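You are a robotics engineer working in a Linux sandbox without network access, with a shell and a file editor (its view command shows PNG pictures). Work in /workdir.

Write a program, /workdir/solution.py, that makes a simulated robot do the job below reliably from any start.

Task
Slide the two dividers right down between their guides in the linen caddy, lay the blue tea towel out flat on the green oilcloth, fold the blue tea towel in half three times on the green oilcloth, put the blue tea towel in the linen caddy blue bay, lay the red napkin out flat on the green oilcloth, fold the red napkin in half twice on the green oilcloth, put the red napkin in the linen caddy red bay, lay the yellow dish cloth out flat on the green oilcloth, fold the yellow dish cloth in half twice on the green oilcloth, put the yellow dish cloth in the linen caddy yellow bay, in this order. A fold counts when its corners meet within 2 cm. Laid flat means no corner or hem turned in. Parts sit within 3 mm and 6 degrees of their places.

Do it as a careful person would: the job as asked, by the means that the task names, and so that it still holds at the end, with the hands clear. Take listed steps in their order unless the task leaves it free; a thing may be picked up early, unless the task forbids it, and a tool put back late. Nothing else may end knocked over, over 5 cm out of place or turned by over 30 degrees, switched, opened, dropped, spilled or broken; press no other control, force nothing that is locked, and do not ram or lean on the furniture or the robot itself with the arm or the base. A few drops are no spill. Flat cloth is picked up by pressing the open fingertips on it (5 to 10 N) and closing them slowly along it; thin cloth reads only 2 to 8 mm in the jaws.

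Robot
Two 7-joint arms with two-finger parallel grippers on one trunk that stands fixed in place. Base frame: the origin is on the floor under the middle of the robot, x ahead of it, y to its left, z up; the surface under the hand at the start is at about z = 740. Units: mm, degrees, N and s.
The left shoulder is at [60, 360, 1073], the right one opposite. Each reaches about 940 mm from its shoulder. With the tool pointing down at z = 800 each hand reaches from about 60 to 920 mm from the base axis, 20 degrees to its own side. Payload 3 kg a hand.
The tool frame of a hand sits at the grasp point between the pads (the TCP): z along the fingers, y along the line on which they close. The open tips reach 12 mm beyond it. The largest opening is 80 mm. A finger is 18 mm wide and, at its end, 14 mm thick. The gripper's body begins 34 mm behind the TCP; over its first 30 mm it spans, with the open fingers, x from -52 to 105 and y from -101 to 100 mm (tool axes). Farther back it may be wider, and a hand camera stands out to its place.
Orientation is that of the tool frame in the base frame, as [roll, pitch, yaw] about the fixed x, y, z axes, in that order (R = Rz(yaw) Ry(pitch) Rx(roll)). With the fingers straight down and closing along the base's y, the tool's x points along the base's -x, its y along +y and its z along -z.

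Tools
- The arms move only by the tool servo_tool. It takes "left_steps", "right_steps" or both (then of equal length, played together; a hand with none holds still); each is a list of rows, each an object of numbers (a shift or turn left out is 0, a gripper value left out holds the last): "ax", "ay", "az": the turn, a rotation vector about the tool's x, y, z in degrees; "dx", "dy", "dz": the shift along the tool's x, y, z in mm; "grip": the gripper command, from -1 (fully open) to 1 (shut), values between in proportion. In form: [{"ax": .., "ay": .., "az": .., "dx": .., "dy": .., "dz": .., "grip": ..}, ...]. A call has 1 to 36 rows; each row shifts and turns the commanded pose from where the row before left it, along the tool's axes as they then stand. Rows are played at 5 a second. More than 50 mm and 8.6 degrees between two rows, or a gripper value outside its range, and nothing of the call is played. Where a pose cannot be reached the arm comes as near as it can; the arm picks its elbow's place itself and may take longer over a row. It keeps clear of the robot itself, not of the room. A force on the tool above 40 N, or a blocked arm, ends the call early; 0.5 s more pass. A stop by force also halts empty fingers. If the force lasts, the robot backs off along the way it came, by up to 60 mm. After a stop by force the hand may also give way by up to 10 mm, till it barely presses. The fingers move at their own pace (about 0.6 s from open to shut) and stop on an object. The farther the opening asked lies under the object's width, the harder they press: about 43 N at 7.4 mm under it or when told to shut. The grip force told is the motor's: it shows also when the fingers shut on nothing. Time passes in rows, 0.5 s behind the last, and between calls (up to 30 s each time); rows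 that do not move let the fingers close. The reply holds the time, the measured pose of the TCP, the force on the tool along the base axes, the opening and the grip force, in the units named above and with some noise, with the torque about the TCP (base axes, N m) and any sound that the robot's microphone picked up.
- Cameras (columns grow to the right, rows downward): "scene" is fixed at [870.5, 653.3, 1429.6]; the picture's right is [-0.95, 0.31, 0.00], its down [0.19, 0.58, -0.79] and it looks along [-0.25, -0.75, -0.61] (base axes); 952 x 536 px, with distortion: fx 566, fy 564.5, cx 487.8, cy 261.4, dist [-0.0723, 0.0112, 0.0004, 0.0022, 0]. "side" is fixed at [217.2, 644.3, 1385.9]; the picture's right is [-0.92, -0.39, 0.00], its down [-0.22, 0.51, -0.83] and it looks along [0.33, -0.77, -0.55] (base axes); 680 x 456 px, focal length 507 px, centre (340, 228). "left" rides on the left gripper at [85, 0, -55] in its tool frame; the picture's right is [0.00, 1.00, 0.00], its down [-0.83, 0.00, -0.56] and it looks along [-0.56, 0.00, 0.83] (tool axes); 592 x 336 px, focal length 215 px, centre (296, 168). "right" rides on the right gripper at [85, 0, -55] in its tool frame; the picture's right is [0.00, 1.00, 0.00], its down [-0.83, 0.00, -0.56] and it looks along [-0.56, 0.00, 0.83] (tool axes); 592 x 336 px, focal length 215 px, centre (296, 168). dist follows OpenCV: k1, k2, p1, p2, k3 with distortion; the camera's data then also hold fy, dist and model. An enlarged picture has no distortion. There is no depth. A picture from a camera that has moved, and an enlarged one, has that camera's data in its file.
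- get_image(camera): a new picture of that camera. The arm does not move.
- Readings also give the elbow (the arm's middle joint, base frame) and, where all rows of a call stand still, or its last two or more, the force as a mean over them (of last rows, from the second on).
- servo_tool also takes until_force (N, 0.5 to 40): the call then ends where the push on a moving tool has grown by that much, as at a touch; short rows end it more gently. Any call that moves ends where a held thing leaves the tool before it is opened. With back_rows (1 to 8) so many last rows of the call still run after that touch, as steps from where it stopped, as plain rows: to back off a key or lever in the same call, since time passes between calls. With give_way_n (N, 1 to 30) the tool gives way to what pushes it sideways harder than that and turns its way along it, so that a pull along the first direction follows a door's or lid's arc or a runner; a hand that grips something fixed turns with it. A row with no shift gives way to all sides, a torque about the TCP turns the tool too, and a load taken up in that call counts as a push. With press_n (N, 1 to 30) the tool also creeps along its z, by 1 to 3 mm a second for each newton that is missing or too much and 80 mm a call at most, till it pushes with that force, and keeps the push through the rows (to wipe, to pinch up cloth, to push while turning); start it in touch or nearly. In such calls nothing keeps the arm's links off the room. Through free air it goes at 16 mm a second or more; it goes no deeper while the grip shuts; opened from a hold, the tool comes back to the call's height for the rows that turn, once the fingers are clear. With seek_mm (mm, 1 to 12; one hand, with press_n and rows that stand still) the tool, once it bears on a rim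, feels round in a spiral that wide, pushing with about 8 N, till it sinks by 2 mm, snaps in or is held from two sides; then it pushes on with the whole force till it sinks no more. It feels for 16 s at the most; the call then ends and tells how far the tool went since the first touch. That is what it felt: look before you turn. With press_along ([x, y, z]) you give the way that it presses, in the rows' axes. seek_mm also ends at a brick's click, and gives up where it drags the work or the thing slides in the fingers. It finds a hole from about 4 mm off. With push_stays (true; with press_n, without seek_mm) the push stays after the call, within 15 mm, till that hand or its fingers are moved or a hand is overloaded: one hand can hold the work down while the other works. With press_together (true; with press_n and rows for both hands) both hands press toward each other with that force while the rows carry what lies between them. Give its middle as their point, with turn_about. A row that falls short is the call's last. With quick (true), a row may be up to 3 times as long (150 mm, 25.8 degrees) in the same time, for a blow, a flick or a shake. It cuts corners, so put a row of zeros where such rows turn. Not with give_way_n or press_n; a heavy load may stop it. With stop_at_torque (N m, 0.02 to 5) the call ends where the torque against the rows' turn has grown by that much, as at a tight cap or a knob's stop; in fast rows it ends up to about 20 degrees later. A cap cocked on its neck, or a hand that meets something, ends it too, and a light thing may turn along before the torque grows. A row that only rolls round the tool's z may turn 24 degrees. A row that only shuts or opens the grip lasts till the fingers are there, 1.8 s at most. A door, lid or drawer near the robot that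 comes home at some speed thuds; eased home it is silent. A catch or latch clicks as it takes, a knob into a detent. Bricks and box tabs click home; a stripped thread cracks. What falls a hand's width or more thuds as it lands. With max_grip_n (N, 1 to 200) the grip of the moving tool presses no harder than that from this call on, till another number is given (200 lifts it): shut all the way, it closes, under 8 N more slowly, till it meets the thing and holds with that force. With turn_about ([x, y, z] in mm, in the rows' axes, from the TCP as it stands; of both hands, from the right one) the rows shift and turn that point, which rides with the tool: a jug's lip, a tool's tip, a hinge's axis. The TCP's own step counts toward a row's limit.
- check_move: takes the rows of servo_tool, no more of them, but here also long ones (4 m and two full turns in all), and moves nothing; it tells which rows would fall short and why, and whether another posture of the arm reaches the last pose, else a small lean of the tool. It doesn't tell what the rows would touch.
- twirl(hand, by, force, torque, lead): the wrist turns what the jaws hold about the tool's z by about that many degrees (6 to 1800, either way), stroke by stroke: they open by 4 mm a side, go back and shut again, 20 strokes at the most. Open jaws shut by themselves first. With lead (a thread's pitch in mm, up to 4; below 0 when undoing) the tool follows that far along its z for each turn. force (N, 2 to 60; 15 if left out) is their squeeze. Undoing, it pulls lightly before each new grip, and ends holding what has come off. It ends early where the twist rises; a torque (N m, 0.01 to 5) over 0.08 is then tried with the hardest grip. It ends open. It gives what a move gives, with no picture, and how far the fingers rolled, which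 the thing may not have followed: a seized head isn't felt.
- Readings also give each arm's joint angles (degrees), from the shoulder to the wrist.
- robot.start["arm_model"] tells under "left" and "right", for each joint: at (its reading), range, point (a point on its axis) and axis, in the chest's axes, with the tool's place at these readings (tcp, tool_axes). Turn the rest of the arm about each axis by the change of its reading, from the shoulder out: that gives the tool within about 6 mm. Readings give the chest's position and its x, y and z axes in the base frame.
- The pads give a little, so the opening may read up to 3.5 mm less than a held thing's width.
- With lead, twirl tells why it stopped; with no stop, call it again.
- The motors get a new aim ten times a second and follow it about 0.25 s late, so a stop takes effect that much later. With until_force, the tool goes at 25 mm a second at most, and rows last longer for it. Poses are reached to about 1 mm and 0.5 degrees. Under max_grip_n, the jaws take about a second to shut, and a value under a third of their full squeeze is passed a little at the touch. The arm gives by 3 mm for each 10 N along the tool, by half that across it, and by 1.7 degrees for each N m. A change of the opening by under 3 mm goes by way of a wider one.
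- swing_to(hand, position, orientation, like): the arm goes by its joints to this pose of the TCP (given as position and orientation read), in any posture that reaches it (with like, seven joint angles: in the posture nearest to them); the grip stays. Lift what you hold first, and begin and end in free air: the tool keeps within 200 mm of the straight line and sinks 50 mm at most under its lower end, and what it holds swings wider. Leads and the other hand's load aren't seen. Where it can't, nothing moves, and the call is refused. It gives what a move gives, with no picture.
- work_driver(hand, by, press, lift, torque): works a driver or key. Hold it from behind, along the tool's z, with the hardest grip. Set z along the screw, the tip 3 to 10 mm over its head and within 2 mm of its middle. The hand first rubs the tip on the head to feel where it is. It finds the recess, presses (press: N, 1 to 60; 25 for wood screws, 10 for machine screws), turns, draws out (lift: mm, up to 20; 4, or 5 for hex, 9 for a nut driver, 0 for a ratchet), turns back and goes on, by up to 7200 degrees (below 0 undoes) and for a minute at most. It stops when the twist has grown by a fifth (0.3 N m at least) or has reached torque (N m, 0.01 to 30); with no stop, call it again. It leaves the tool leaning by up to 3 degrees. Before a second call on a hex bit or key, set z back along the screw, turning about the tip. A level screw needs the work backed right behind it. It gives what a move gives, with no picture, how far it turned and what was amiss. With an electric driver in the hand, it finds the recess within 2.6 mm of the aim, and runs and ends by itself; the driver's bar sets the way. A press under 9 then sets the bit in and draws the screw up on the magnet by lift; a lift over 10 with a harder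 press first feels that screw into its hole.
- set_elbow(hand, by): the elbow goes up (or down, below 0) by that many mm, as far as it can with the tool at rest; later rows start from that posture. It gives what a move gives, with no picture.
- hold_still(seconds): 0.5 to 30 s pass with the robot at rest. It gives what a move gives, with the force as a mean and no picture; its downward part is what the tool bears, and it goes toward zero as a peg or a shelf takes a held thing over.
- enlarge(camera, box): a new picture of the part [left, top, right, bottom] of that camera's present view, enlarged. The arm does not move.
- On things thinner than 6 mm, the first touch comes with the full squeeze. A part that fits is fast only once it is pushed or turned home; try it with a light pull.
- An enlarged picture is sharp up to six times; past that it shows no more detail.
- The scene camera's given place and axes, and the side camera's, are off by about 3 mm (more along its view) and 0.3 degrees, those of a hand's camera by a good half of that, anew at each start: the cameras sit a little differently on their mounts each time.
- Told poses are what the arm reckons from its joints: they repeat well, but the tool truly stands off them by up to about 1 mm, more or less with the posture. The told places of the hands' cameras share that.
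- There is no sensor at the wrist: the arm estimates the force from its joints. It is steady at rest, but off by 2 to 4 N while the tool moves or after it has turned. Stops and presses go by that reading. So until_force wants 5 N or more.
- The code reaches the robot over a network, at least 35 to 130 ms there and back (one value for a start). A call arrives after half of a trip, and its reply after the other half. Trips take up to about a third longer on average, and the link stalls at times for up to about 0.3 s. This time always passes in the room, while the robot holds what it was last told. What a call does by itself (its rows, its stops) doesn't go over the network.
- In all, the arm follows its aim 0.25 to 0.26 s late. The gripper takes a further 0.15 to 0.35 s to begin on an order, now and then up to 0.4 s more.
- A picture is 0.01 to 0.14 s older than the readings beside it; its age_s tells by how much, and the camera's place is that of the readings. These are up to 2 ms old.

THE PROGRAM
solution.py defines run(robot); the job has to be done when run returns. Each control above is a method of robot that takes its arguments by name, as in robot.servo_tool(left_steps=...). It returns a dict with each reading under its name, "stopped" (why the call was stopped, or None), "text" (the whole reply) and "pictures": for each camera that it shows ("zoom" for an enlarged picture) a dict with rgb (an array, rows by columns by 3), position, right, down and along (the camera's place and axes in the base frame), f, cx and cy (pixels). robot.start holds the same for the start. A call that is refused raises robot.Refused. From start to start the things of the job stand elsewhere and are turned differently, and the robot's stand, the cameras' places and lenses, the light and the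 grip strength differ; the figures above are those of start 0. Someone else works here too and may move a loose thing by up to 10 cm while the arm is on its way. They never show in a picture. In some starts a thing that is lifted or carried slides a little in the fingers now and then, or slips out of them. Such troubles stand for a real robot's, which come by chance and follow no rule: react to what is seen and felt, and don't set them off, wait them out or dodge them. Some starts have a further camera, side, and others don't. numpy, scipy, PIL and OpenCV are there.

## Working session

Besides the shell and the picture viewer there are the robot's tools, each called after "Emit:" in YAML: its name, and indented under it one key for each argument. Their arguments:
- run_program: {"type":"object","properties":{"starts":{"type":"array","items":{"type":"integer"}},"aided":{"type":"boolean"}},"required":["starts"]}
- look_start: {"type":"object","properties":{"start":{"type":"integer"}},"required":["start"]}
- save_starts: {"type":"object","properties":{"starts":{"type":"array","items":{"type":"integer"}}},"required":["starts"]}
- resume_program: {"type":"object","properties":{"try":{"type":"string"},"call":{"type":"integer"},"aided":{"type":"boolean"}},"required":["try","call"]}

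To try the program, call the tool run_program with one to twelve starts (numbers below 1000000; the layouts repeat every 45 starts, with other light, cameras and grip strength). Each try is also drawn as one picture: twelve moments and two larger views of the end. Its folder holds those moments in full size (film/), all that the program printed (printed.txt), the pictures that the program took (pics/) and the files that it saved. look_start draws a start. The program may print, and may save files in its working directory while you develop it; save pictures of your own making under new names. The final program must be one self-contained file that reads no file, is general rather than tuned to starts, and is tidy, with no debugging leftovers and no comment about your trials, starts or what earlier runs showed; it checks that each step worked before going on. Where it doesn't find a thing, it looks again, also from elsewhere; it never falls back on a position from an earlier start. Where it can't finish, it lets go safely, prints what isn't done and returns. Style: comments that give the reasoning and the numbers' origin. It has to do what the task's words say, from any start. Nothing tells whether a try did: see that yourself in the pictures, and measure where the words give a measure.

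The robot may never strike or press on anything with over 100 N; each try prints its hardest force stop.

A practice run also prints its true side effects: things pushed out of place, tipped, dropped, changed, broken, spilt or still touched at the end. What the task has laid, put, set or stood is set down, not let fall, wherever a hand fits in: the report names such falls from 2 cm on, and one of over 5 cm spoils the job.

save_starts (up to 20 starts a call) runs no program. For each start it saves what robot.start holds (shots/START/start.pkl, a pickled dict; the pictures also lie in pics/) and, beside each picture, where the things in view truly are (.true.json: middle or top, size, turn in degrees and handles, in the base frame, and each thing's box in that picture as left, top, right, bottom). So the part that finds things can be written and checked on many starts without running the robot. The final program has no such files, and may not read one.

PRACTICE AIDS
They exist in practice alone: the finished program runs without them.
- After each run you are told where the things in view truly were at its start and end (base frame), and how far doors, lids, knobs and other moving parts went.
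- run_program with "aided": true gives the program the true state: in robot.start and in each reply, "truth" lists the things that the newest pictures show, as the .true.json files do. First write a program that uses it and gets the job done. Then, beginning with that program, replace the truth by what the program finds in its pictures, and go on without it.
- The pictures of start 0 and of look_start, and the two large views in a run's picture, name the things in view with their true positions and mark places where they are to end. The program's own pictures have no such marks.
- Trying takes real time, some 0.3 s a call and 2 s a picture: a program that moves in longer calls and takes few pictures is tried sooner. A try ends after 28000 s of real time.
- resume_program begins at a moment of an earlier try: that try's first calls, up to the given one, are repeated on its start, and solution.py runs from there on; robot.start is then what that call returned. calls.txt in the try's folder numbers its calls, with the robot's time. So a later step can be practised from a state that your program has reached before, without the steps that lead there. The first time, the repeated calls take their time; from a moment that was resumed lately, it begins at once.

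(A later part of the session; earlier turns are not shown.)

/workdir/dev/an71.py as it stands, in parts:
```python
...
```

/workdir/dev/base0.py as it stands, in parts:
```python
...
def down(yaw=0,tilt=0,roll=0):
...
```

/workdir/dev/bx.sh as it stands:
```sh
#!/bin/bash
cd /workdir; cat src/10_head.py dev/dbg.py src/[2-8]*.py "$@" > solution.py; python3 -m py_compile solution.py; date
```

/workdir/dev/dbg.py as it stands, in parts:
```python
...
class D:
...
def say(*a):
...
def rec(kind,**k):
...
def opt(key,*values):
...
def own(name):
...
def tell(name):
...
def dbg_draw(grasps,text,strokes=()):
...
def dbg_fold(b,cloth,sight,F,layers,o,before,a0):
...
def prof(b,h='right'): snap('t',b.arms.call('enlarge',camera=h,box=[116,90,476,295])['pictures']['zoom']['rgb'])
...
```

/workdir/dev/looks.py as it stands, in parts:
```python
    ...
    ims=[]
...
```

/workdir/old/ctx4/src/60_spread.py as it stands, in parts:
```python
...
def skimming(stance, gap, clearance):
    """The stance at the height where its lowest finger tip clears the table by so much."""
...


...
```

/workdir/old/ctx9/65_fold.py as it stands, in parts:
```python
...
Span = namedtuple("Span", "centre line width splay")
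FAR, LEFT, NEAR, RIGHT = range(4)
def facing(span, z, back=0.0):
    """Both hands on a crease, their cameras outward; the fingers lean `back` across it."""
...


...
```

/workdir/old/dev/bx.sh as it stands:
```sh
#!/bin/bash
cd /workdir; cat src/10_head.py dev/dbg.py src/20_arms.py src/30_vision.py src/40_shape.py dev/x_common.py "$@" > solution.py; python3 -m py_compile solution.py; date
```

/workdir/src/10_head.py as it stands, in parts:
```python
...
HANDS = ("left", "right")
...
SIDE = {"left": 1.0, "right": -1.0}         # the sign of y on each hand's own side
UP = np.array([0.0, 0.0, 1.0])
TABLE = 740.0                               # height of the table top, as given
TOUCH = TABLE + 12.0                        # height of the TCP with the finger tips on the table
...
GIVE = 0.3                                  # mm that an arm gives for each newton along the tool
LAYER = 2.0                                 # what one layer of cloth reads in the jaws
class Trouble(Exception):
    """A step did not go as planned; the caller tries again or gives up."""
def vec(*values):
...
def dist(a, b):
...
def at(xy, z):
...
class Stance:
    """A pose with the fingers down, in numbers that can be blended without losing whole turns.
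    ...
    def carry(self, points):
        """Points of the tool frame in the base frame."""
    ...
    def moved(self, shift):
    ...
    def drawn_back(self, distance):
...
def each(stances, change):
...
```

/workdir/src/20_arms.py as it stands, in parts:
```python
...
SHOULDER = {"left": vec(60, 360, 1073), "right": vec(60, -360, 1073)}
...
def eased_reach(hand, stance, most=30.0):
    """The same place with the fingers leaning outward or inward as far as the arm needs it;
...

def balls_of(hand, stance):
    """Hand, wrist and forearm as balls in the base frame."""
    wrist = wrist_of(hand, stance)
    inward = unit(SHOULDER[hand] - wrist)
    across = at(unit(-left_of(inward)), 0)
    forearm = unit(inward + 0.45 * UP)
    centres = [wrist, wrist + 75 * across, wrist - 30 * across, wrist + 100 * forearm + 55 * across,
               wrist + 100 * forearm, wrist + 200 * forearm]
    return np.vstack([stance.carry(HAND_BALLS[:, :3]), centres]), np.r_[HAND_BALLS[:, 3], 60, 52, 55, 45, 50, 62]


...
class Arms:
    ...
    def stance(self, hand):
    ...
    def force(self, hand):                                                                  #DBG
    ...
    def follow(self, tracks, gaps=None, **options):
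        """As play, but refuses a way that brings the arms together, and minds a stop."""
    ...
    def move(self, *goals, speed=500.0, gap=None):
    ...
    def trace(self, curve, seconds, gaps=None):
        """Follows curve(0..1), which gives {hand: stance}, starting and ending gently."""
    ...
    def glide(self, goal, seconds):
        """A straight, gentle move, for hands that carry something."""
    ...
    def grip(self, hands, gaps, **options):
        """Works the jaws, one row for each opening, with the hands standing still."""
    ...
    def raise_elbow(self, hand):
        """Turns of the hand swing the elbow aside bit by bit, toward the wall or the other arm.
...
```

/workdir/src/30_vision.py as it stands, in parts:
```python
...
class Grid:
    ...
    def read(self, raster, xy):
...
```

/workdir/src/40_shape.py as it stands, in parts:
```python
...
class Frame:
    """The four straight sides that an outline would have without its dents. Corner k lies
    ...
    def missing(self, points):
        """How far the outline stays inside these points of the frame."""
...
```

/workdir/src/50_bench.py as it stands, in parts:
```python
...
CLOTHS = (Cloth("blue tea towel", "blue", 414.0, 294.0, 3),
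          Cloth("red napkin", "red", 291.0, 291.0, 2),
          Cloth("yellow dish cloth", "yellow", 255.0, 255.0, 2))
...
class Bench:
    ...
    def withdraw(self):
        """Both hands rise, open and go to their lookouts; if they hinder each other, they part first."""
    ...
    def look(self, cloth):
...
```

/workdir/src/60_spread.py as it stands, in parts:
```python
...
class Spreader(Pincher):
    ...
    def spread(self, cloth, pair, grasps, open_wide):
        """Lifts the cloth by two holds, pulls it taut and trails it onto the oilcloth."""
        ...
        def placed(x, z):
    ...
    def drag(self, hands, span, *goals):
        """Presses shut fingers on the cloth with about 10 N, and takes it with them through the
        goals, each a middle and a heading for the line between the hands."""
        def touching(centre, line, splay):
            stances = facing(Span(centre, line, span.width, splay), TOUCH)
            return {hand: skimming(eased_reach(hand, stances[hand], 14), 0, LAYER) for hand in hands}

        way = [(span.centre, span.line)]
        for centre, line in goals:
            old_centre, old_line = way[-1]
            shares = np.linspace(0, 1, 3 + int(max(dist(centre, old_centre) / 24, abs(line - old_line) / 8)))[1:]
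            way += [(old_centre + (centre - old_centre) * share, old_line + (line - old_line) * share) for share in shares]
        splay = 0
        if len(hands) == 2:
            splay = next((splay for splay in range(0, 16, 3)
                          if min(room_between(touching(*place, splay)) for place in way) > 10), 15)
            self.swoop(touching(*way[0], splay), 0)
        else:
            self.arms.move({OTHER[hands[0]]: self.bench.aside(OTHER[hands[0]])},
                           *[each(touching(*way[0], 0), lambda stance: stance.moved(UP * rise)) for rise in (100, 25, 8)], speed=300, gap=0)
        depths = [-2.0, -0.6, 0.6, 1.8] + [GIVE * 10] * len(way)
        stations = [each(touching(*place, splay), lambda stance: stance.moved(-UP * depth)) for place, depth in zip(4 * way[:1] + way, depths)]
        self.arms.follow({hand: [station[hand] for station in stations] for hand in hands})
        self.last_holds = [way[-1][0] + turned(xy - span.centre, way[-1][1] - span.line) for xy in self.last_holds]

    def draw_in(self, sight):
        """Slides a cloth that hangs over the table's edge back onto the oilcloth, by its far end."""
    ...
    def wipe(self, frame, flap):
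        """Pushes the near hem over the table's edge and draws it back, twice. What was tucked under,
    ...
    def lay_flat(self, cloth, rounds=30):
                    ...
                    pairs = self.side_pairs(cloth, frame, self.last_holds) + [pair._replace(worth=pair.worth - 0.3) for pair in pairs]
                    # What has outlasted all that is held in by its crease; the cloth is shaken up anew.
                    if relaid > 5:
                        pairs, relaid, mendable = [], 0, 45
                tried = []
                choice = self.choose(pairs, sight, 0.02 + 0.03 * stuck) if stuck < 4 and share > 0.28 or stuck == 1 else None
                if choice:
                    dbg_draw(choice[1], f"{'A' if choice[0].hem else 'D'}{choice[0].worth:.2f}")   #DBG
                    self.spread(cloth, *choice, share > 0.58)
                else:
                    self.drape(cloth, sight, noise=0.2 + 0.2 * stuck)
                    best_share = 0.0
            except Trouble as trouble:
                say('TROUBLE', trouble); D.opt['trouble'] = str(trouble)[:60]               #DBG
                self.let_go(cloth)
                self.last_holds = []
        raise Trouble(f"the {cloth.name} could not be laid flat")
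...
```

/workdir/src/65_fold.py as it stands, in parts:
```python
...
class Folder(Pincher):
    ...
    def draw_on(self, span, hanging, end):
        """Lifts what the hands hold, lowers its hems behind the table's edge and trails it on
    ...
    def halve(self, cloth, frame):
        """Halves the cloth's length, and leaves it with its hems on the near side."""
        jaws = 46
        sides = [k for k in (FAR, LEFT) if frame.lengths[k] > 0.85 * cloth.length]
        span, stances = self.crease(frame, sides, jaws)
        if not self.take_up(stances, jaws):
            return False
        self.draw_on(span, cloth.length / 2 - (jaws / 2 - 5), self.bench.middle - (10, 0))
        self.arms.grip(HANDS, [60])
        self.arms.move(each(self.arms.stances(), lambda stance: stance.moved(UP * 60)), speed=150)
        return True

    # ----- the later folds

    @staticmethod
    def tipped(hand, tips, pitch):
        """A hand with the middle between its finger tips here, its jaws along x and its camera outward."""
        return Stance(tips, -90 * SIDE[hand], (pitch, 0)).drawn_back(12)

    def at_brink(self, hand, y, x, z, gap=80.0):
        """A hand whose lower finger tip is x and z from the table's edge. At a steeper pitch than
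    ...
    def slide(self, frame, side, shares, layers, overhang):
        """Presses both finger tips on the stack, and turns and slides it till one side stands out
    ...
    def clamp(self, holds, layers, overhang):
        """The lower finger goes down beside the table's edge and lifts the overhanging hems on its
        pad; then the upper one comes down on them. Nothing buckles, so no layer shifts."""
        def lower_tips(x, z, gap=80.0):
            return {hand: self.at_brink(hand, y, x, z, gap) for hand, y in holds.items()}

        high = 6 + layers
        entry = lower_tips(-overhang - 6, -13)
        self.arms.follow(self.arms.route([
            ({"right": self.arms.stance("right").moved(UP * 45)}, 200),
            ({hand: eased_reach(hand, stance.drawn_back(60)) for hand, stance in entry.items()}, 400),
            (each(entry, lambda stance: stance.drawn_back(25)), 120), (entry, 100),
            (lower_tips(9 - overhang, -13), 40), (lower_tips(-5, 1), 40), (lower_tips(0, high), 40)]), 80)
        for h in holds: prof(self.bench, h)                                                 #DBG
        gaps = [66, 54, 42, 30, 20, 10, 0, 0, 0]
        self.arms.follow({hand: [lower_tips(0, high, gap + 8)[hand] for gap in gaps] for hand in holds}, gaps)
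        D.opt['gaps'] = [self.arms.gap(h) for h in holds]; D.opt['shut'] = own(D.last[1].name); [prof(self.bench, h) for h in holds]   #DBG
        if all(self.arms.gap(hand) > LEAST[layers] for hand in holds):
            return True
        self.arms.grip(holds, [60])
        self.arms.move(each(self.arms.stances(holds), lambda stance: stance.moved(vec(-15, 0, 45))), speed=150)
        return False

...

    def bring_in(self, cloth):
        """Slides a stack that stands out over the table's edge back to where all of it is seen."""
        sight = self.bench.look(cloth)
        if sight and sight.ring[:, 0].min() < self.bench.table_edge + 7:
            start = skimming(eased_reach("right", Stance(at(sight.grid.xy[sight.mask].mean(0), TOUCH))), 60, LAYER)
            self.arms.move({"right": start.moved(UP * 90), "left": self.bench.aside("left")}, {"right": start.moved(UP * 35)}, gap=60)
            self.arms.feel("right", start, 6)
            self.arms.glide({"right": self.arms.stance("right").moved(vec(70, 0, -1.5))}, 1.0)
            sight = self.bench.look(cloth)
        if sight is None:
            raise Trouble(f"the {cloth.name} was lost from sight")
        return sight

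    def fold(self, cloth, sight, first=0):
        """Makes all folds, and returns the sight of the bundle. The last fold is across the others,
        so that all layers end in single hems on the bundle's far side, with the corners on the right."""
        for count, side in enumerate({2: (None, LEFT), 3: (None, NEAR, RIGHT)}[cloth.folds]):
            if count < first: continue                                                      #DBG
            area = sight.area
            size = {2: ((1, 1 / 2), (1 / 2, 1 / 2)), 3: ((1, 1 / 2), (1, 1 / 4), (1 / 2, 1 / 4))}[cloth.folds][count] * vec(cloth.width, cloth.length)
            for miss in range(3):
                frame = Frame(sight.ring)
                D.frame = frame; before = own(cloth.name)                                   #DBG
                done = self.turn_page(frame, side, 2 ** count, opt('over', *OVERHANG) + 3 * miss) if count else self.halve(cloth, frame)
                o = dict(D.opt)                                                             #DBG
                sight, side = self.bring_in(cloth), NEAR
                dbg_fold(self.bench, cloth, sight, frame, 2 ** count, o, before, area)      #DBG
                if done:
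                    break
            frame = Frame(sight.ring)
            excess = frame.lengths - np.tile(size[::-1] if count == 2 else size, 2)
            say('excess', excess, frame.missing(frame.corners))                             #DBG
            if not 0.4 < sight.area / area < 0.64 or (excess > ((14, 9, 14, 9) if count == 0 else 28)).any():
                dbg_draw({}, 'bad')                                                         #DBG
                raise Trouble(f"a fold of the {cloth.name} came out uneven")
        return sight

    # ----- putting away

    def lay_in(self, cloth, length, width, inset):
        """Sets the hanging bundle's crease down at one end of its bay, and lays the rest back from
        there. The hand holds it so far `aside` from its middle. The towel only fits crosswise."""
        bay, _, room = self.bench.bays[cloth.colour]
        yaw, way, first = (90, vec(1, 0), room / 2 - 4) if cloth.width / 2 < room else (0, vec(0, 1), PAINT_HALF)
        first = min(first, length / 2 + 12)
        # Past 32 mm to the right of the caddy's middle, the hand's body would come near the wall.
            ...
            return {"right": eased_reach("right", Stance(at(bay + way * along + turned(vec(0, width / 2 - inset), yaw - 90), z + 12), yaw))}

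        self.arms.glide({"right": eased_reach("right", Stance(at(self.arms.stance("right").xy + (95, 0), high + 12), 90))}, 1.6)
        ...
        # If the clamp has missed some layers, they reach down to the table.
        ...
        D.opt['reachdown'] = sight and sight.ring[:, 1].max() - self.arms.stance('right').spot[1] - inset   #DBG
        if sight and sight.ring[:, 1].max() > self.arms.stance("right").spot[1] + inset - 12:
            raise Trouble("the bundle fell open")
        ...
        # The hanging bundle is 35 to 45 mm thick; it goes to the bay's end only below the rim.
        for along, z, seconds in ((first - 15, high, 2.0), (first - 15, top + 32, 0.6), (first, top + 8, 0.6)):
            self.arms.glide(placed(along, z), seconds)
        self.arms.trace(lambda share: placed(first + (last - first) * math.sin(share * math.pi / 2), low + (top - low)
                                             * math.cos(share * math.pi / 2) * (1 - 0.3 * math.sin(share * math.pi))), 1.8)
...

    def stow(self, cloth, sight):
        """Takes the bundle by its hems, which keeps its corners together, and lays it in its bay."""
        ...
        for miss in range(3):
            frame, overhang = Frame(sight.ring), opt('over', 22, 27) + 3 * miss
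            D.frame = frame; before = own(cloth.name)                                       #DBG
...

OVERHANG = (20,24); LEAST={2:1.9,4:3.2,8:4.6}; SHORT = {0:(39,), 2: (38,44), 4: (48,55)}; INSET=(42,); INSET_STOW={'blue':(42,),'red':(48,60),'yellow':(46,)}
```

```bash
cd /workdir; ls old old/* | tr '\n' ' ' | cut -c1-900; echo; grep -h -A4 "def .*\(zig\|double\|back\|over\|fold\|halve\|turn\)" $(find old -name "65_fold.py" -o -name "7*.py") | grep -E 'def |"""' | sort | uniq | cut -c1-170 | head -50
```

```text
old: ctx10 ctx11 ctx13 ctx14 ctx4 ctx5 ctx6 ctx7 ctx8 ctx9 dev src  old/ctx10: 10_head.py 20_arms.py 30_vision.py 40_shape.py 50_bench.py 52_caddy.py 55_pinch.py 60_spread.py 65_fold.py 80_job.py  old/ctx11: 10_head.py 20_arms.py 30_vision.py 40_shape.py 50_bench.py 52_caddy.py 55_pinch.py 60_spread.py 65_fold.py 80_job.py  old/ctx13: 65_fold_B.py  old/ctx14: 10_head.py 20_arms.py 30_vision.py 40_shape.py 50_bench.py 52_caddy.py 55_pinch.py 60_spread.py 65_fold.py 80_job.py  old/ctx4: src x_fold.py  old/ctx5: 10_head.py 20_arms.py 30_vision.py 40_shape.py 50_bench.py 55_pinch.py 60_spread.py 65_fold.py dbg.py e17.py e18.py  old/ctx6: 10_head.py 20_arms.py 30_vision.py 40_shape.py 50_bench.py 55_pinch.py 60_spread.py 65_fold.py  old/ctx7: 10_head.py 20_arms.py 30_vision.py 40_shape.py 50_bench.py 55_pinch.py 60_spread.py 65_fold.py  old/ctx8: 10_head.py 20_arms.py 30_vision.py 40_shape.py

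        """Carries one side over to the other, on a way flatter than a circle so that the lower half
        """Carries the held crease of a packet of that length over to its hem. The bend takes up
        """Carries the left end over to the right one, on a way flatter than a circle so that the
        """Halves the cloth's length, and leaves it with its hems on the near side."""
        """Halves the cloth's width, and leaves it as a strip that runs from left to right."""
        """Leans the right hand till its body clears the caddy."""
        """Lifts what the hands hold, lowers its hem behind the table's edge and trails it on till
        """Makes all folds, and returns the sight of the bundle and the side of its last crease.
        """Makes all folds, and returns the sight of the bundle. The last fold is across the others,
        """Makes all folds, and returns the sight of the bundle."""
        """One fold. Its crease comes to lie along the heading `line`, on the side `way` of the packet."""
        """Presses both finger tips on the stack, and turns and slides it till one side stands out
        """The first fold halves the cloth's width, and the second the strip that this leaves. The
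        """The lower finger goes down beside the table's edge and lifts the overhanging hems on its
        about 8 mm, and the way is flatter than a circle so that the lower half stays down."""
        def lower_tips(x, z, gap=80.0):
        def turning(share):
        its middle lies at `end`, turned to the left by `turn`. Returns where the hands are then."""
        laid nearly along x: the next one then runs across."""
        lower half stays down. Let go, the part in the jaws springs out and covers the rest."""
        pad; then the upper one comes down on them. Nothing buckles, so no layer shifts."""
        share along that side, and the way from there to the opposite side."""
        so one hand holds close to those, and a wide side takes both hands."""
        so that all layers end in single hems on the bundle's far side, with the corners on the right."""
        strip is laid askew, since hands that are close together can't stand one behind the other."""
    """Both hands on a crease, their cameras outward; the fingers lean `back` across it."""
    def clamp(self, holds, layers, overhang):
    def draw_on(self, span, hanging, low, end, turn):
    def fold(self, cloth, sight, first=0):
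    def halve(self, cloth, frame):
    def halve(self, cloth, frame, count):
    def halve(self, cloth, frame, count, sides, insets, line, way):
    def over_caddy(self, stance):
    def slide(self, frame, side, shares, layers, overhang):
    def turn_over(self, span, length, taken, low):
    def turn_page(self, frame, layers):
    def turn_page(self, frame, side, layers, overhang):
def facing(span, z, back=0.0):
```

```bash
cd /workdir; mkdir -p old/ctx15; cp src/*.py old/ctx15/; python3 - <<'E'
import json,glob,numpy as np
for d in sorted(glob.glob('runs/070_start*')):
    Ox=float(open(d+'/log.txt').readline().split('[')[2].split()[0])
    for l in open(d+'/rec.jsonl'):
        r=json.loads(l)
        if r['kind']=='fold' and r['layers']==1 and r['name']=='blue' and 'laid' in r['opt']:
            print(d[14:],np.round(np.sort(np.array(r['opt']['laid'])[:,0])-Ox),np.round(np.sort(np.array(r['after'])[:,0])-Ox),np.round(np.array(r['c1'])[:,0]-Ox),end='\n')
E
python3 - <<'E'
import re
p='/workdir/src/65_fold.py'; s=open(p).read()
old=s[s.index("        self.draw_on(span, cloth.length / 2"):s.index("    # ----- the later folds")]
new='''        hanging, middle = cloth.length / 2 - (jaws / 2 - 5), self.bench.middle - (10, 0)
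        self.draw_on(span, hanging, middle)
        if cloth.folds == 3:
            self.carry_over(HANDS, vec(middle[0] - hanging / 2 + opt('back', *BACK), 0), 2)
        else:
            self.arms.grip(HANDS, [60])
            self.arms.move(each(self.arms.stances(), lambda stance: stance.moved(UP * 60)), speed=150)
        return True

'''
s=s.replace(old,new)
s=s.replace('''    def tipped(hand, tips, pitch):''','''    def tipped(hand, tips, pitch, splay=0.0):''').replace("return Stance(tips, -90 * SIDE[hand], (pitch, 0)).drawn_back(12)","return Stance(tips, -90 * SIDE[hand], (pitch, splay)).drawn_back(12)")
old=s[s.index("    def turn_page("):s.index("    def bring_in(")]
new='''    def carry_over(self, hands, landing, layers):
        """Carries the held end over to the other one, on a way flatter than a circle so that the lower
        half stays down. `landing` is the x at which the finger tips let go, and their shift in y."""
        held = self.arms.stances(hands)
        tips = each(held, lambda stance: stance.carry([0, 0, 12]))
        shift = at(landing, TABLE + 14 + 2 * layers * LAYER) - tips["right"] * (1, 0, 1)
        way = np.sign(shift[0])

        def turning(share):
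            arc = shift * (1 - math.cos(math.pi * share)) / 2 + UP * 0.35 * np.linalg.norm(shift) * math.sin(math.pi * share)
            pitch = np.interp(share, (0, 0.6, 1), (held["right"].lean[0], 15 * way, -12 * way))
            return {hand: eased_reach(hand, self.tipped(hand, tips[hand] + arc, pitch, held[hand].lean[1])) for hand in hands}

        self.arms.trace(turning, 2.6)
        D.opt['laid2' if way < 0 else 'laid'] = own(D.last[1].name); prof(self.bench)       #DBG
        if not all(map(self.holding, hands)):
            raise Trouble("the cloth slipped out")
        # The leading finger gives way, and the other sweeps the end down.
        sweep = ((6, 1), (14, 3), (22, 4), (26, 4), (40, 2), (54, 2), (58, 30), (58, 60))
        self.arms.follow({hand: [eased_reach(hand, self.arms.stance(hand).moved(vec(way * x, 0, z))) for x, z in sweep] for hand in hands},
                         [14, 30, 44, 50, 50, 50, 50, 50])
        D.opt['turned'] = own(D.last[1].name)                                               #DBG

    def turn_page(self, frame, side, layers, overhang):
        """Corners farther than 110 mm from the hold flop over, and loose ones much sooner; so the
        hand holds close to those."""
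        holds, reach = self.slide(frame, side, {"right": 1 - opt('inset', *INSET) / frame.lengths[side]}, layers, overhang)
        if not self.clamp(holds, layers, overhang):
            return False
        self.carry_over(holds, reach + (self.bench.table_edge - overhang - opt('short', *SHORT[layers]), 0), layers)
        return True

'''
s=s.replace(old,new)
old=s[s.index("        for count, side in enumerate("):s.index("    # ----- putting away")]
new='''        layers = 2 ** (cloth.folds - 1)
        for count, side in enumerate((None, LEFT)):
            if count < first: continue                                                      #DBG
            area = sight.area
            size = vec(cloth.length / layers, cloth.width / 2) if count else vec(cloth.width, cloth.length / layers)
            for miss in range(3):
                frame = Frame(sight.ring)
                D.frame = frame; before = own(cloth.name)                                   #DBG
                done = self.turn_page(frame, side, layers, opt('over', *OVERHANG) + 2 * miss) if count else self.halve(cloth, frame)
                o = dict(D.opt)                                                             #DBG
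                sight, side = self.bring_in(cloth), NEAR
                dbg_fold(self.bench, cloth, sight, frame, layers if count else 1, o, before, area)   #DBG
                if done:
                    break
            frame = Frame(sight.ring)
            excess = frame.lengths - np.tile(size, 2)
            say('excess', excess, frame.missing(frame.corners))                             #DBG
            if not 0.8 < sight.area / size.prod() < 1.28 or (excess > ((14, 9, 14, 9) if count == 0 and layers == 2 else 28)).any():
                dbg_draw({}, 'bad')                                                         #DBG
                raise Trouble(f"a fold of the {cloth.name} came out uneven")
        return sight

'''
s=s.replace(old,new).replace("            area = sight.area\n","            area = sight.area                                                               #DBG\n")
s=s.replace("eased_reach(hand, stance.drawn_back(60))","eased_reach(hand, stance.drawn_back(60), 10)")
s=s.replace("opt('over', 22, 27) + 3 * miss","opt('over', *OVER_STOW) + 2 * miss").replace("[1] + inset - 12:","[1] + inset - 45:")
s=s.replace('''        for along, z, seconds in ((first - 15, high, 2.0), (first - 15, top + 32, 0.6), (first, top + 8, 0.6)):
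            self.arms.glide(placed(along, z), seconds)
''','''        self.arms.glide(placed(first - 15, high + 10), 2.0)
        self.arms.raise_elbow("right")
        for along, z in ((first - 15, top + 32), (first, top + 8)):
            self.arms.glide(placed(along, z), 0.6)
''')
s=s[:s.index("OVERHANG = (20,24)")]+"OVERHANG = (20,); OVER_STOW=(21,); BACK=(36,); LEAST={2:1.9,4:2.8,8:4.6}; SHORT = {2: (44,), 4: (46,)}; INSET=(42,); INSET_STOW={'blue':(42,),'red':(48,),'yellow':(46,)}\n"
open(p,'w').write(s)

p='/workdir/src/60_spread.py'; s=open(p).read()
s=s.replace("self.spread(cloth, *choice, share > 0.58)","self.spread(cloth, *choice, share > 0.66)")
old=s[s.index("        def touching(centre, line, splay):"):s.index("        splay = 0\n")]
new='''        way = [(span.centre, span.line)]
        for centre, line in goals:
            old_centre, old_line = way[-1]
            shares = np.linspace(0, 1, 3 + int(max(dist(centre, old_centre) / 24, abs(line - old_line) / 8)))[1:]
            way += [(old_centre + (centre - old_centre) * share, old_line + (line - old_line) * share) for share in shares]

        def touching(centre, line, splay):
            stances = facing(Span(centre, line, span.width, splay), TOUCH)
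            return {hand: skimming(eased_reach(hand, bent_wrist(hand, stances[hand]), 14), 0, LAYER) for hand in hands}

'''
s=s.replace(old,new)
open(p,'w').write(s)
p='/workdir/src/20_arms.py'; s=open(p).read()
s=s.replace('''def balls_of(''','''def bent_wrist(hand, stance):
    """Some 340 mm from the shoulder the forearm stands in line with upright fingers, and a light
    press reads as an overload. Leaning them toward the robot keeps the wrist bent."""
    back = np.clip((480 - dist(stance.xy, SHOULDER[hand][:2])) / 9, 0, 13)
    return Stance(stance.spot, stance.yaw, stance.lean - (back, 0))


def balls_of(''')
open(p,'w').write(s)
E
cat dev/e18.py; cat /tmp/b.py
```

```text
103 [-111. -111. -108. -108.] [-111. -111. -109. -109.] [  92.   94. -114. -114.]
103 [-110. -109. -109. -105.] [-110. -109. -109. -105.] [  94.   97. -111. -113.]
109 [-107. -107. -105. -103.] [-107. -107. -105. -103.] [  98.   96. -111. -109.]
117 [-109. -108. -106. -105.] [-109. -108. -105. -105.] [  96.   97. -111. -111.]
117 [-110. -107. -106.  -93.] [-110. -107. -106.  -93.] [  96.   97. -105. -112.]
117 [-109. -107. -104. -102.] [-109. -107. -104. -103.] [  96.  100. -107. -112.]
119 [-107. -107. -107. -104.] [-107. -107. -107. -104.] [  95.   97. -107. -111.]
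119 [-109. -108. -108. -105.] [-109. -108. -108. -105.] [  93.   95. -110. -112.]
90 [-111. -110. -109. -107.] [-111. -110. -109. -107.] [  93.   95. -110. -112.]
91 [-108. -108. -106. -106.] [-108. -108. -106. -106.] [  97.  100. -109. -111.]
93 [-110. -109. -107. -107.] [-110. -109. -107. -107.] [  94.   97. -111. -113.]
94 [-109. -109. -109. -109.] [-109. -109. -109. -109.] [  92.   95. -111. -112.]
99 [-109. -106. -105. -104.] [-109. -106. -105. -104.] [  93.   95. -114. -115.]
99 [-111. -111. -109. -107.] [-111. -111. -109. -106.] [  93.   93. -117. -114.]
99 [-111. -109. -108. -108.] [-111. -109. -108. -108.] [  93.   94. -115. -115.]
99 [-110. -109. -109. -108.] [-110. -109. -109. -108.] [  93.   94. -116. -116.]
def main(robot):
    b=Bench(robot); a=b.arms; sp=Spreader(b); fo=Folder(b); D.truth=robot.start.get('truth'); b.middle=vec(*O); b.half=vec(200,235); b.stand=b.middle+(300,-60); b.table_edge=b.middle[0]-215
    b.white={'left':vec(-0.22,-0.22),'right':vec(-0.27,-0.2)}
    C=b.middle+(83,-355); b.bays={'blue':Bay(C+(-178,0),vec(1,0),134),'yellow':Bay(C+(-18,0),vec(1,0),150),'red':Bay(C+(160,0),vec(1,0),170)}; D.scoop=0; D.jaws=44
    body(b,a,sp,fo)
def run(robot):
    try: main(robot)
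    except Exception: say(traceback.format_exc())
O=(571,-90)
def one(b,fo,cloth,count,way,alone=False,turn=0,insets=(11,19)):
    s=b.look(cloth); F=Frame(s.ring); D.frame=F; before=own(cloth.name)
    fo.halve(cloth,F,count,[np.argmax(np.dot(F.normals,way))],(0,0) if alone else insets,alone,turn); o=dict(D.opt); t=b.look(cloth); dbg_fold(b,cloth,t,F,2**count,o,before,s.area); return t
O=(571,-90)
def body(b,a,sp,fo):
    global SHORT
    SHORT={0:(40,),2:(36,),4:(46,)}
    cloth=CLOTHS[0]; b.stand=vec(856,-154)
    s=b.look(cloth); D.frame=Frame(s.ring); sp.rotate(D.frame,1,2)
    s=b.look(cloth); D.frame=Frame(s.ring); sp.wipe(D.frame,70)
    s=b.look(cloth); D.frame=Frame(s.ring); dbg_draw({},'after')
    s=fo.fold(cloth,s,0); fo.stow(cloth,s); b.withdraw()
```

```bash
cd /workdir; head -1 runs/070_start95/log.txt; grep -m1 -B3 "act wipe" runs/070_start95/log.txt | cut -c1-150; cat > /tmp/b.py <<'E'
O=(521,-140)
def body(b,a,sp,fo):
    cloth=CLOTHS[0]; b.stand=vec(798,-167)
    s=b.look(cloth); D.frame=Frame(s.ring); sp.wipe(D.frame,40)
    s=b.look(cloth); D.frame=Frame(s.ring); dbg_draw({},'after')
    s=fo.fold(cloth,s,0); fo.stow(cloth,s); b.withdraw()
E
dev/bx.sh dev/e18.py /tmp/b.py; python3 dev/undef.py 2>&1 | tail -3
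```

```text
[6 t=3 r=4] oil [ 520.8 -138.5] [200.2 234.8] {'left': array([-0.3, -0.3], dtype=float32), 'right': array([-0.2, -0.2], dtype=float32)}
[108 t=164 r=327] taut [(2.6, 8.9), (2.6, 7.8)] 366
[112 t=172 r=353] bear ['z2.0 lack0.1 f4.3', 'z3.2 lack0.1 f5.2']
[117 t=177 r=362] look 17 1.00 own [[669,57,745],[663,-353,741],[371,-352,742],[389,45,750]] open 0.98 top 750.0
[117 t=177 r=362] act wipe [0.9 1.7 1.3 0.1] [ 1.  2. 13.  4.]
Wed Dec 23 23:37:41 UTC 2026
unused methods ['find_oilcloth', 'fit_both']
unused globals ['Fitter', 'dbg_turned', 'one', 'put_away', 'run']
unknown attrs []
```

Emit:
resume_program:
  try: "070_start95"
  call: 115
  aided: true

```text
start 95: the program ran to its end; ended at 186 s after 5 calls; force stops 1, the hardest at 40 N; side effects: blue towel is still touched; picture: runs/071_start95/film.png
truly, at the start (base frame, mm): divider middle [773.0, -162.0, 769.0], turned 78.0 degrees; divider middle [822.0, -172.0, 769.0], turned 78.0 degrees; blue tea towel middle [561.0, -103.0, 760.0], its own corners [[574.0, -227.0, 741.0], [502.0, -130.0, 741.0], [575.0, -14.0, 744.0], [609.0, -113.0, 772.0]], 25% lying open; green oilcloth top [521.0, -140.0, 740.0], turned 90.0 degrees; linen caddy blue bay top [426.0, -495.0, 746.0], turned 90.0 degrees; red napkin middle [439.0, 174.0, 757.0], its own corners [[445.0, 111.0, 741.0], [516.0, 203.0, 767.0], [466.0, 299.0, 741.0], [353.0, 126.0, 741.0]], 31% lying open; linen caddy red bay top [764.0, -495.0, 746.0], turned 90.0 degrees; yellow dish cloth middle [704.0, 177.0, 757.0], its own corners [[808.0, 184.0, 760.0], [748.0, 206.0, 743.0], [706.0, 157.0, 781.0], [686.0, 58.0, 753.0]], 26% lying open; linen caddy yellow bay top [586.0, -495.0, 746.0], turned 90.0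 degrees; linen caddy middle [604.0, -495.0, 762.0], turned -90.0 degrees; green baguette pizza middle [516.0, 411.0, 761.0], turned 88.0 degrees; divider stand middle [798.0, -167.0, 750.0], turned 78.0 degrees
truly, at the end (base frame, mm): divider middle [502.0, -494.0, 769.0], turned 90.0 degrees; divider middle [671.0, -494.0, 769.0], turned 90.0 degrees; blue tea towel middle [397.0, -139.0, 735.0], its own corners [[540.0, 64.0, 746.0], [526.0, -344.0, 741.0], [303.0, -343.0, 680.0], [298.0, 54.0, 692.0]], 80% lying open; green oilcloth top [521.0, -140.0, 740.0], turned 90.0 degrees; linen caddy blue bay top [426.0, -495.0, 746.0], turned 90.0 degrees; red napkin middle [439.0, 174.0, 757.0], its own corners [[445.0, 111.0, 741.0], [516.0, 203.0, 767.0], [466.0, 299.0, 741.0], [353.0, 126.0, 741.0]], 31% lying open; linen caddy red bay top [764.0, -495.0, 746.0], turned 90.0 degrees; yellow dish cloth middle [710.0, 217.0, 755.0], its own corners [[808.0, 183.0, 753.0], [758.0, 221.0, 743.0], [702.0, 205.0, 782.0], [669.0, 114.0, 744.0]], 26% lying open; linen caddy yellow bay top [586.0, -495.0, 746.0], turned 90.0 degrees; linen caddy middle [604.0, -495.0, 762.0], turned -90.0 degrees; divider stand middle [798.0, -167.0, 750.0], turned 80.0 degrees; green baguette pizza middle [516.0, 411.0, 761.0], turned 88.0 degrees
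```

```bash
cd /workdir; d=$(ls -d runs/071*); cut -c1-200 $d/log.txt; cat > dev/an74.py <<'E'
import json,sys,glob,numpy as np
np.set_printoptions(precision=0,suppress=True,linewidth=220)
# towel double fold: corners and outline
for d in sorted(glob.glob(f'runs/{sys.argv[1]}_*')):
    if not glob.glob(d+'/rec.jsonl'): continue
    for l in open(d+'/rec.jsonl'):
        r=json.loads(l); o=r.get('opt',{})
        if r['kind']!='fold' or 'laid2' not in o: continue
        ref=np.array(o['laid']).mean(0)*(1,1,0)+(0,0,740); i=np.argsort(np.array(o['laid'])[:,1]); f=lambda c:' '.join('(%.0f,%.0f,%.0f)'%tuple(k-ref) for k in np.array(c)[i])
        print(d[5:].replace('_start',':'),'bk',o['back'],'laid',f(o['laid']),'after',f(r['after']),'L',np.array(r['l1']),'outline x',np.array(r['c1'])[:,0]-ref[0],'top',r['top']-740)
E
python3 dev/an74.py 071; python3 dev/an71.py 071 b4 slid,shut,laid,after; python3 dev/an72.py 071; python3 dev/looks.py 071 400 "[ftsb]" $(echo $d | sed 's/.*start//')
```

```text
[2 t=0 r=334] look 1 0.99 own [[669,57,745],[663,-353,741],[371,-352,742],[389,45,750]] open 0.98 top 750.0
[2 t=0 r=334] act wipe  [ 2.  1. 12.  4.]
[5 t=186 r=348] STOP servo_tool row 19 (right hand): the force on the tool passed its limit at 40 N  [374, -8, 754] [42, 28, 6, 137, -11, 15, -32] [374, -277, 756] [0, 17, 11, 159, -2, 18, -76]
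[5 t=186 r=348] Traceback (most recent call last):
  File "solution.py", line 2398, in run
    try: main(robot)
         ~~~~^^^^^^^
  File "solution.py", line 2396, in main
    body(b,a,sp,fo)
    ~~~~^^^^^^^^^^^
  File "solution.py", line 2407, in body
    s=b.look(cloth); D.frame=Frame(s.ring); sp.wipe(D.frame,40)
                                            ~~~~~~~^^^^^^^^^^^^
  File "solution.py", line 1872, in wipe
    self.drag(HANDS, span, *[(centre, 90) for centre in (brink, brink, brink + (overhang, 0), brink, brink, home)])
    ~~~~~~~~~^^^^^^^^^^^^^^^^^^^^^^^^^^^^^^^^^^^^^^^^^^^^^^^^^^^^^^^^^^^^^^^^^^^^^^^^^^^^^^^^^^^^^^^^^^^^^^^^^^^^^^
  File "solution.py", line 1842, in drag
    self.arms.follow({hand: [station[hand] for station in stations] for hand in hands})
    ~~~~~~~~~~~~~~~~^^^^^^^^^^^^^^^^^^^^^^^^^^^^^^^^^^^^^^^^^^^^^^^^^^^^^^^^^^^^^^^^^^^
  File "solution.py", line 350, in follow
    raise Trouble(stopped)
<run_path>.Trouble: stopped in row 19 (right hand): the force on the tool passed its limit at 40 N (the readings are from after the stop); the commanded pose is now the measured one
Traceback (most recent call last):
  File "/workdir/dev/looks.py", line 13, in <module>
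    W=max(r.shape[1] for r in rows); cv2.imwrite('view/a.png',np.vstack([np.pad(r,((0,0),(0,W-r.shape[1]),(0,0))) for r in rows]))
ValueError: max() iterable argument is empty
```

View /workdir/view/a.png

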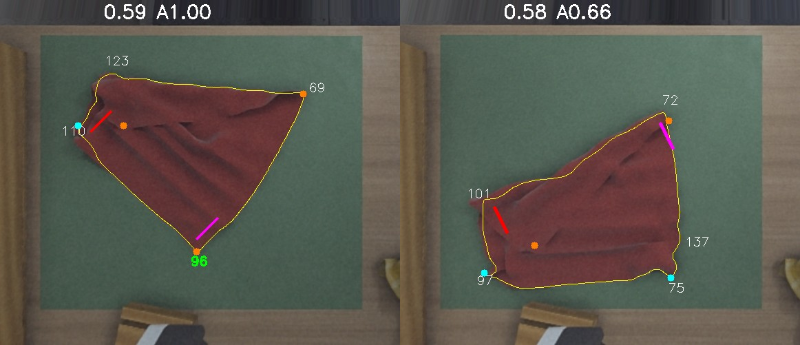

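```bash
cd /workdir; python3 - <<'E'
p='/workdir/src/60_spread.py'; s=open(p).read()
s=s.replace("dist(centre, old_centre) / 24,","dist(centre, old_centre) / D.step,").replace("depths = [-2.0, -0.6, 0.6, 1.8] + [GIVE * 10] * len(way)","depths = [-2.0, -0.6, 0.6, 1.5] + [GIVE * D.press] * len(way)")
s=s.replace("bent_wrist(hand, stances[hand]), 14)","bent_wrist(hand, stances[hand]) if D.bent else stances[hand], 14)")
open(p,'w').write(s)
E
cat > /tmp/b.py <<'E'
O=(521,-140)
def body(b,a,sp,fo):
    cloth=CLOTHS[0]; b.stand=vec(798,-167)
    for D.press,D.step,D.bent in ((7,24,0),(7,24,1),(10,10,1),(7,12,0),(5,24,1)):
        s=b.look(cloth); D.frame=Frame(s.ring); say('TEST',D.press,D.step,D.bent)
        try: sp.wipe(D.frame,40); say('ok',a.force('left'),a.force('right'),tell(cloth.name))
        except Trouble as t:
            say(a.force('right'),a.state['text'][:0]); D.press,D.step=10,24; sp.draw_in(b.look(cloth))
    s=b.look(cloth); D.frame=Frame(s.ring); dbg_draw({},'after')
    s=fo.fold(cloth,s,0); fo.stow(cloth,s); b.withdraw()
E
dev/bx.sh dev/e18.py /tmp/b.py
```

```text
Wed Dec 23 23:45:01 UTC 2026
```

Emit:
resume_program:
  try: "070_start95"
  call: 115
  aided: true

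```text
start 95: the program ran to its end; ended at 382 s after 118 calls; force stops 6, the hardest at 40 N; side effects: none; picture: runs/072_start95/film.png
truly, at the start (base frame, mm): divider middle [773.0, -162.0, 769.0], turned 78.0 degrees; divider middle [822.0, -172.0, 769.0], turned 78.0 degrees; blue tea towel middle [561.0, -103.0, 760.0], its own corners [[574.0, -227.0, 741.0], [502.0, -130.0, 741.0], [575.0, -14.0, 744.0], [609.0, -113.0, 772.0]], 25% lying open; green oilcloth top [521.0, -140.0, 740.0], turned 90.0 degrees; linen caddy blue bay top [426.0, -495.0, 746.0], turned 90.0 degrees; red napkin middle [439.0, 174.0, 757.0], its own corners [[445.0, 111.0, 741.0], [516.0, 203.0, 767.0], [466.0, 299.0, 741.0], [353.0, 126.0, 741.0]], 31% lying open; linen caddy red bay top [764.0, -495.0, 746.0], turned 90.0 degrees; yellow dish cloth middle [704.0, 177.0, 757.0], its own corners [[808.0, 184.0, 760.0], [748.0, 206.0, 743.0], [706.0, 157.0, 781.0], [686.0, 58.0, 753.0]], 26% lying open; linen caddy yellow bay top [586.0, -495.0, 746.0], turned 90.0 degrees; linen caddy middle [604.0, -495.0, 762.0], turned -90.0 degrees; green baguette pizza middle [516.0, 411.0, 761.0], turned 88.0 degrees; divider stand middle [798.0, -167.0, 750.0], turned 78.0 degrees
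truly, at the end (base frame, mm): divider middle [502.0, -494.0, 769.0], turned 90.0 degrees; divider middle [671.0, -494.0, 769.0], turned 90.0 degrees; blue tea towel middle [425.0, -504.0, 754.0], its own corners [[485.0, -574.0, 755.0], [481.0, -576.0, 752.0], [498.0, -529.0, 759.0], [484.0, -530.0, 747.0]], 15% lying open; green oilcloth top [521.0, -140.0, 740.0], turned 90.0 degrees; linen caddy blue bay top [426.0, -495.0, 746.0], turned 90.0 degrees; red napkin middle [439.0, 174.0, 757.0], its own corners [[445.0, 111.0, 741.0], [516.0, 203.0, 767.0], [466.0, 299.0, 741.0], [353.0, 126.0, 741.0]], 31% lying open; linen caddy red bay top [764.0, -495.0, 746.0], turned 90.0 degrees; yellow dish cloth middle [710.0, 217.0, 755.0], its own corners [[808.0, 183.0, 753.0], [758.0, 221.0, 743.0], [702.0, 205.0, 782.0], [669.0, 114.0, 744.0]], 26% lying open; linen caddy yellow bay top [586.0, -495.0, 746.0], turned 90.0 degrees; linen caddy middle [604.0, -495.0, 762.0], turned -90.0 degrees; divider stand middle [798.0, -167.0, 750.0], turned 80.0 degrees
```

```bash
cd /workdir; d=$(ls -d runs/072*); grep -v -E "elbow|bear|act " $d/log.txt | cut -c1-200;  python3 dev/an74.py 072; python3 dev/an71.py 072 b4 slid,shut,laid,after; python3 dev/an72.py 072; python3 dev/looks.py 072 400 "[ftsb]" 95
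```

```text
[2 t=0 r=3] look 1 0.99 own [[669,57,745],[663,-353,741],[371,-352,742],[389,45,750]] open 0.98 top 750.0
[2 t=0 r=3] TEST 7 24 0
[5 t=186 r=15] STOP servo_tool row 19 (right hand): the force on the tool passed its limit at 40 N  [375, -7, 754] [42, 28, 6, 138, -11, 14, -33] [376, -278, 754] [14, 18, -2, 165, -10, -3, -68]
[5 t=186 r=15] [ 0.6 -0.9 -0.3] 
[8 t=188 r=21] look 2 0.77 own [[542,65,746],[528,-343,741],[300,-342,680],[300,54,696]] open 0.81 top 751.0
[14 t=198 r=36] look 3 0.99 own [[666,58,745],[651,-349,741],[359,-344,743],[383,54,750]] open 0.99 top 750.0
[14 t=198 r=36] TEST 7 24 1
[17 t=206 r=48] STOP servo_tool row 18 (right hand): the force on the tool passed its limit at 40 N  [358, -8, 754] [45, 27, 4, 139, -7, 14, -34] [358, -276, 756] [2, 16, 11, 161, -1, 16, -76]
[17 t=206 r=48] [ 0.8 -0.5  0.7] 
[20 t=209 r=54] look 4 0.72 own [[519,66,746],[514,-342,741],[300,-344,665],[303,52,675]] open 0.75 top 750.0
[26 t=218 r=67] look 5 0.99 own [[645,59,745],[638,-349,741],[346,-350,743],[362,48,750]] open 0.98 top 750.0
[26 t=218 r=67] TEST 10 10 1
[29 t=229 r=82] STOP servo_tool row 26 (right hand): the force on the tool passed its limit at 40 N  [356, -8, 754] [47, 27, 3, 140, -5, 13, -36] [360, -276, 757] [1, 16, 12, 161, -1, 16, -76]
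[29 t=229 r=82] [1.2 0.  1.1] 
[33 t=233 r=87] look 6 0.71 own [[517,66,747],[509,-341,741],[299,-341,658],[304,54,675]] open 0.74 top 751.0
[39 t=243 r=101] look 7 0.99 own [[643,58,745],[635,-348,741],[343,-349,742],[361,49,750]] open 1.0 top 750.0
[39 t=243 r=101] TEST 7 12 0
[42 t=253 r=115] STOP servo_tool row 24 (right hand): the force on the tool passed its limit at 40 N  [356, -7, 754] [49, 27, 1, 140, -3, 13, -37] [358, -277, 754] [16, 17, 1, 168, 4, -4, -77]
[42 t=253 r=115] [-0.9 -0.2  0.2] 
[45 t=255 r=120] look 8 0.70 own [[515,65,746],[508,-341,741],[308,-342,652],[304,55,673]] open 0.73 top 749.0
[51 t=265 r=133] look 9 0.99 own [[640,57,745],[630,-348,741],[338,-348,741],[358,50,750]] open 0.98 top 750.0
[51 t=265 r=133] TEST 5 24 1
[54 t=274 r=146] STOP servo_tool row 21 (right hand): the force on the tool passed its limit at 40 N  [426, -7, 754] [46, 31, -1, 131, 3, 18, -47] [427, -278, 756] [19, 20, -5, 150, 13, 22, -88]
[54 t=274 r=146] [-0.9  0.7  1. ] 
[57 t=276 r=151] look 10 0.83 own [[581,55,746],[522,-348,741],[293,-310,673],[301,62,748]] open 0.88 top 754.0
[65 t=288 r=171] look 11 0.98 own [[676,49,745],[614,-354,741],[325,-317,742],[395,72,750]] open 0.98 top 750.0
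[69 t=296 r=180] STOP servo_tool row 1 (right hand): the force on the tool passed its limit at 40 N  [634, -152, 755] [28, 70, 24, 59, -27, 57, -135] [376, -118, 754] [22, 22, 9, 152, -30, 7, 67]
[70 t=302 r=190] pinch 46 ['l z2.8 g2.9 f-0.8', 'r z2.1 g2.9 f0.0']
[81 t=326 r=236] look 14 0.27 own [[415,4,749],[416,1,746],[415,-294,741],[425,-277,752]] open 0.28 top 763.0
[83 t=326 r=236] fold 1 [3, 20, 278, 281, 295, 298] 0.28
[83 t=326 r=236] excess [8.5 6.7 6.6 7. ] [4.5 7.2 3.4 5.2]
[97 t=348 r=286] look 20 0.14 own [[571,-188,758],[558,-190,763],[579,-197,741],[563,-186,752]] open 0.14 top 781.0
[99 t=348 r=287] fold 4 [6, 8, 12, 13, 19, 22] 0.5
[99 t=348 r=287] excess [ 3.6  1.3  2.  15.7] [11.8  1.2  2.9  3.9]
[109 t=367 r=338] look 26 0.12 own [[409,-76,967],[415,-81,967],[392,-69,951],[402,-81,943]] open 0.05 top 992.0
[117 t=379 r=369] stow [6, 8, 12, 13, 19, 22] [4, 14, 44, 46, 47, 50] 0
072:95 bk 36 laid (-3,-152,1) (8,-136,12) (-3,142,7) (-3,146,10) after (-2,-152,1) (8,-136,12) (-1,142,6) (-2,146,9) L [303. 110. 301. 111.] outline x [107. 107.  -3.  -3.] top 23.0
072:95 b 4 g [4.3] ov 20 sh 46 reach [   0. -301.] L [107. 148. 105. 163.] e 8 22
     slid (-12,-36,5) (-15,-37,7) (284,-42,1) (267,-31,12)
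     shut (-3,-35,24) (-1,-34,35) (277,-43,1) (260,-32,12)
     laid (240,-35,38) (247,-32,47) (273,-44,2) (256,-33,12)
     afte (252,-37,23) (265,-35,18) (273,-44,1) (257,-33,12)
072:95 b g [7.7] 7.2 ov 21 in 42 rd -98 astr 0 spread 22 14 20 26 22 50
      shut (-6,55,5) (5,47,11) (11,45,19) (-1,50,19)
      after (72,-34,13) (58,-35,1) (55,-81,6) (59,-79,9)
```

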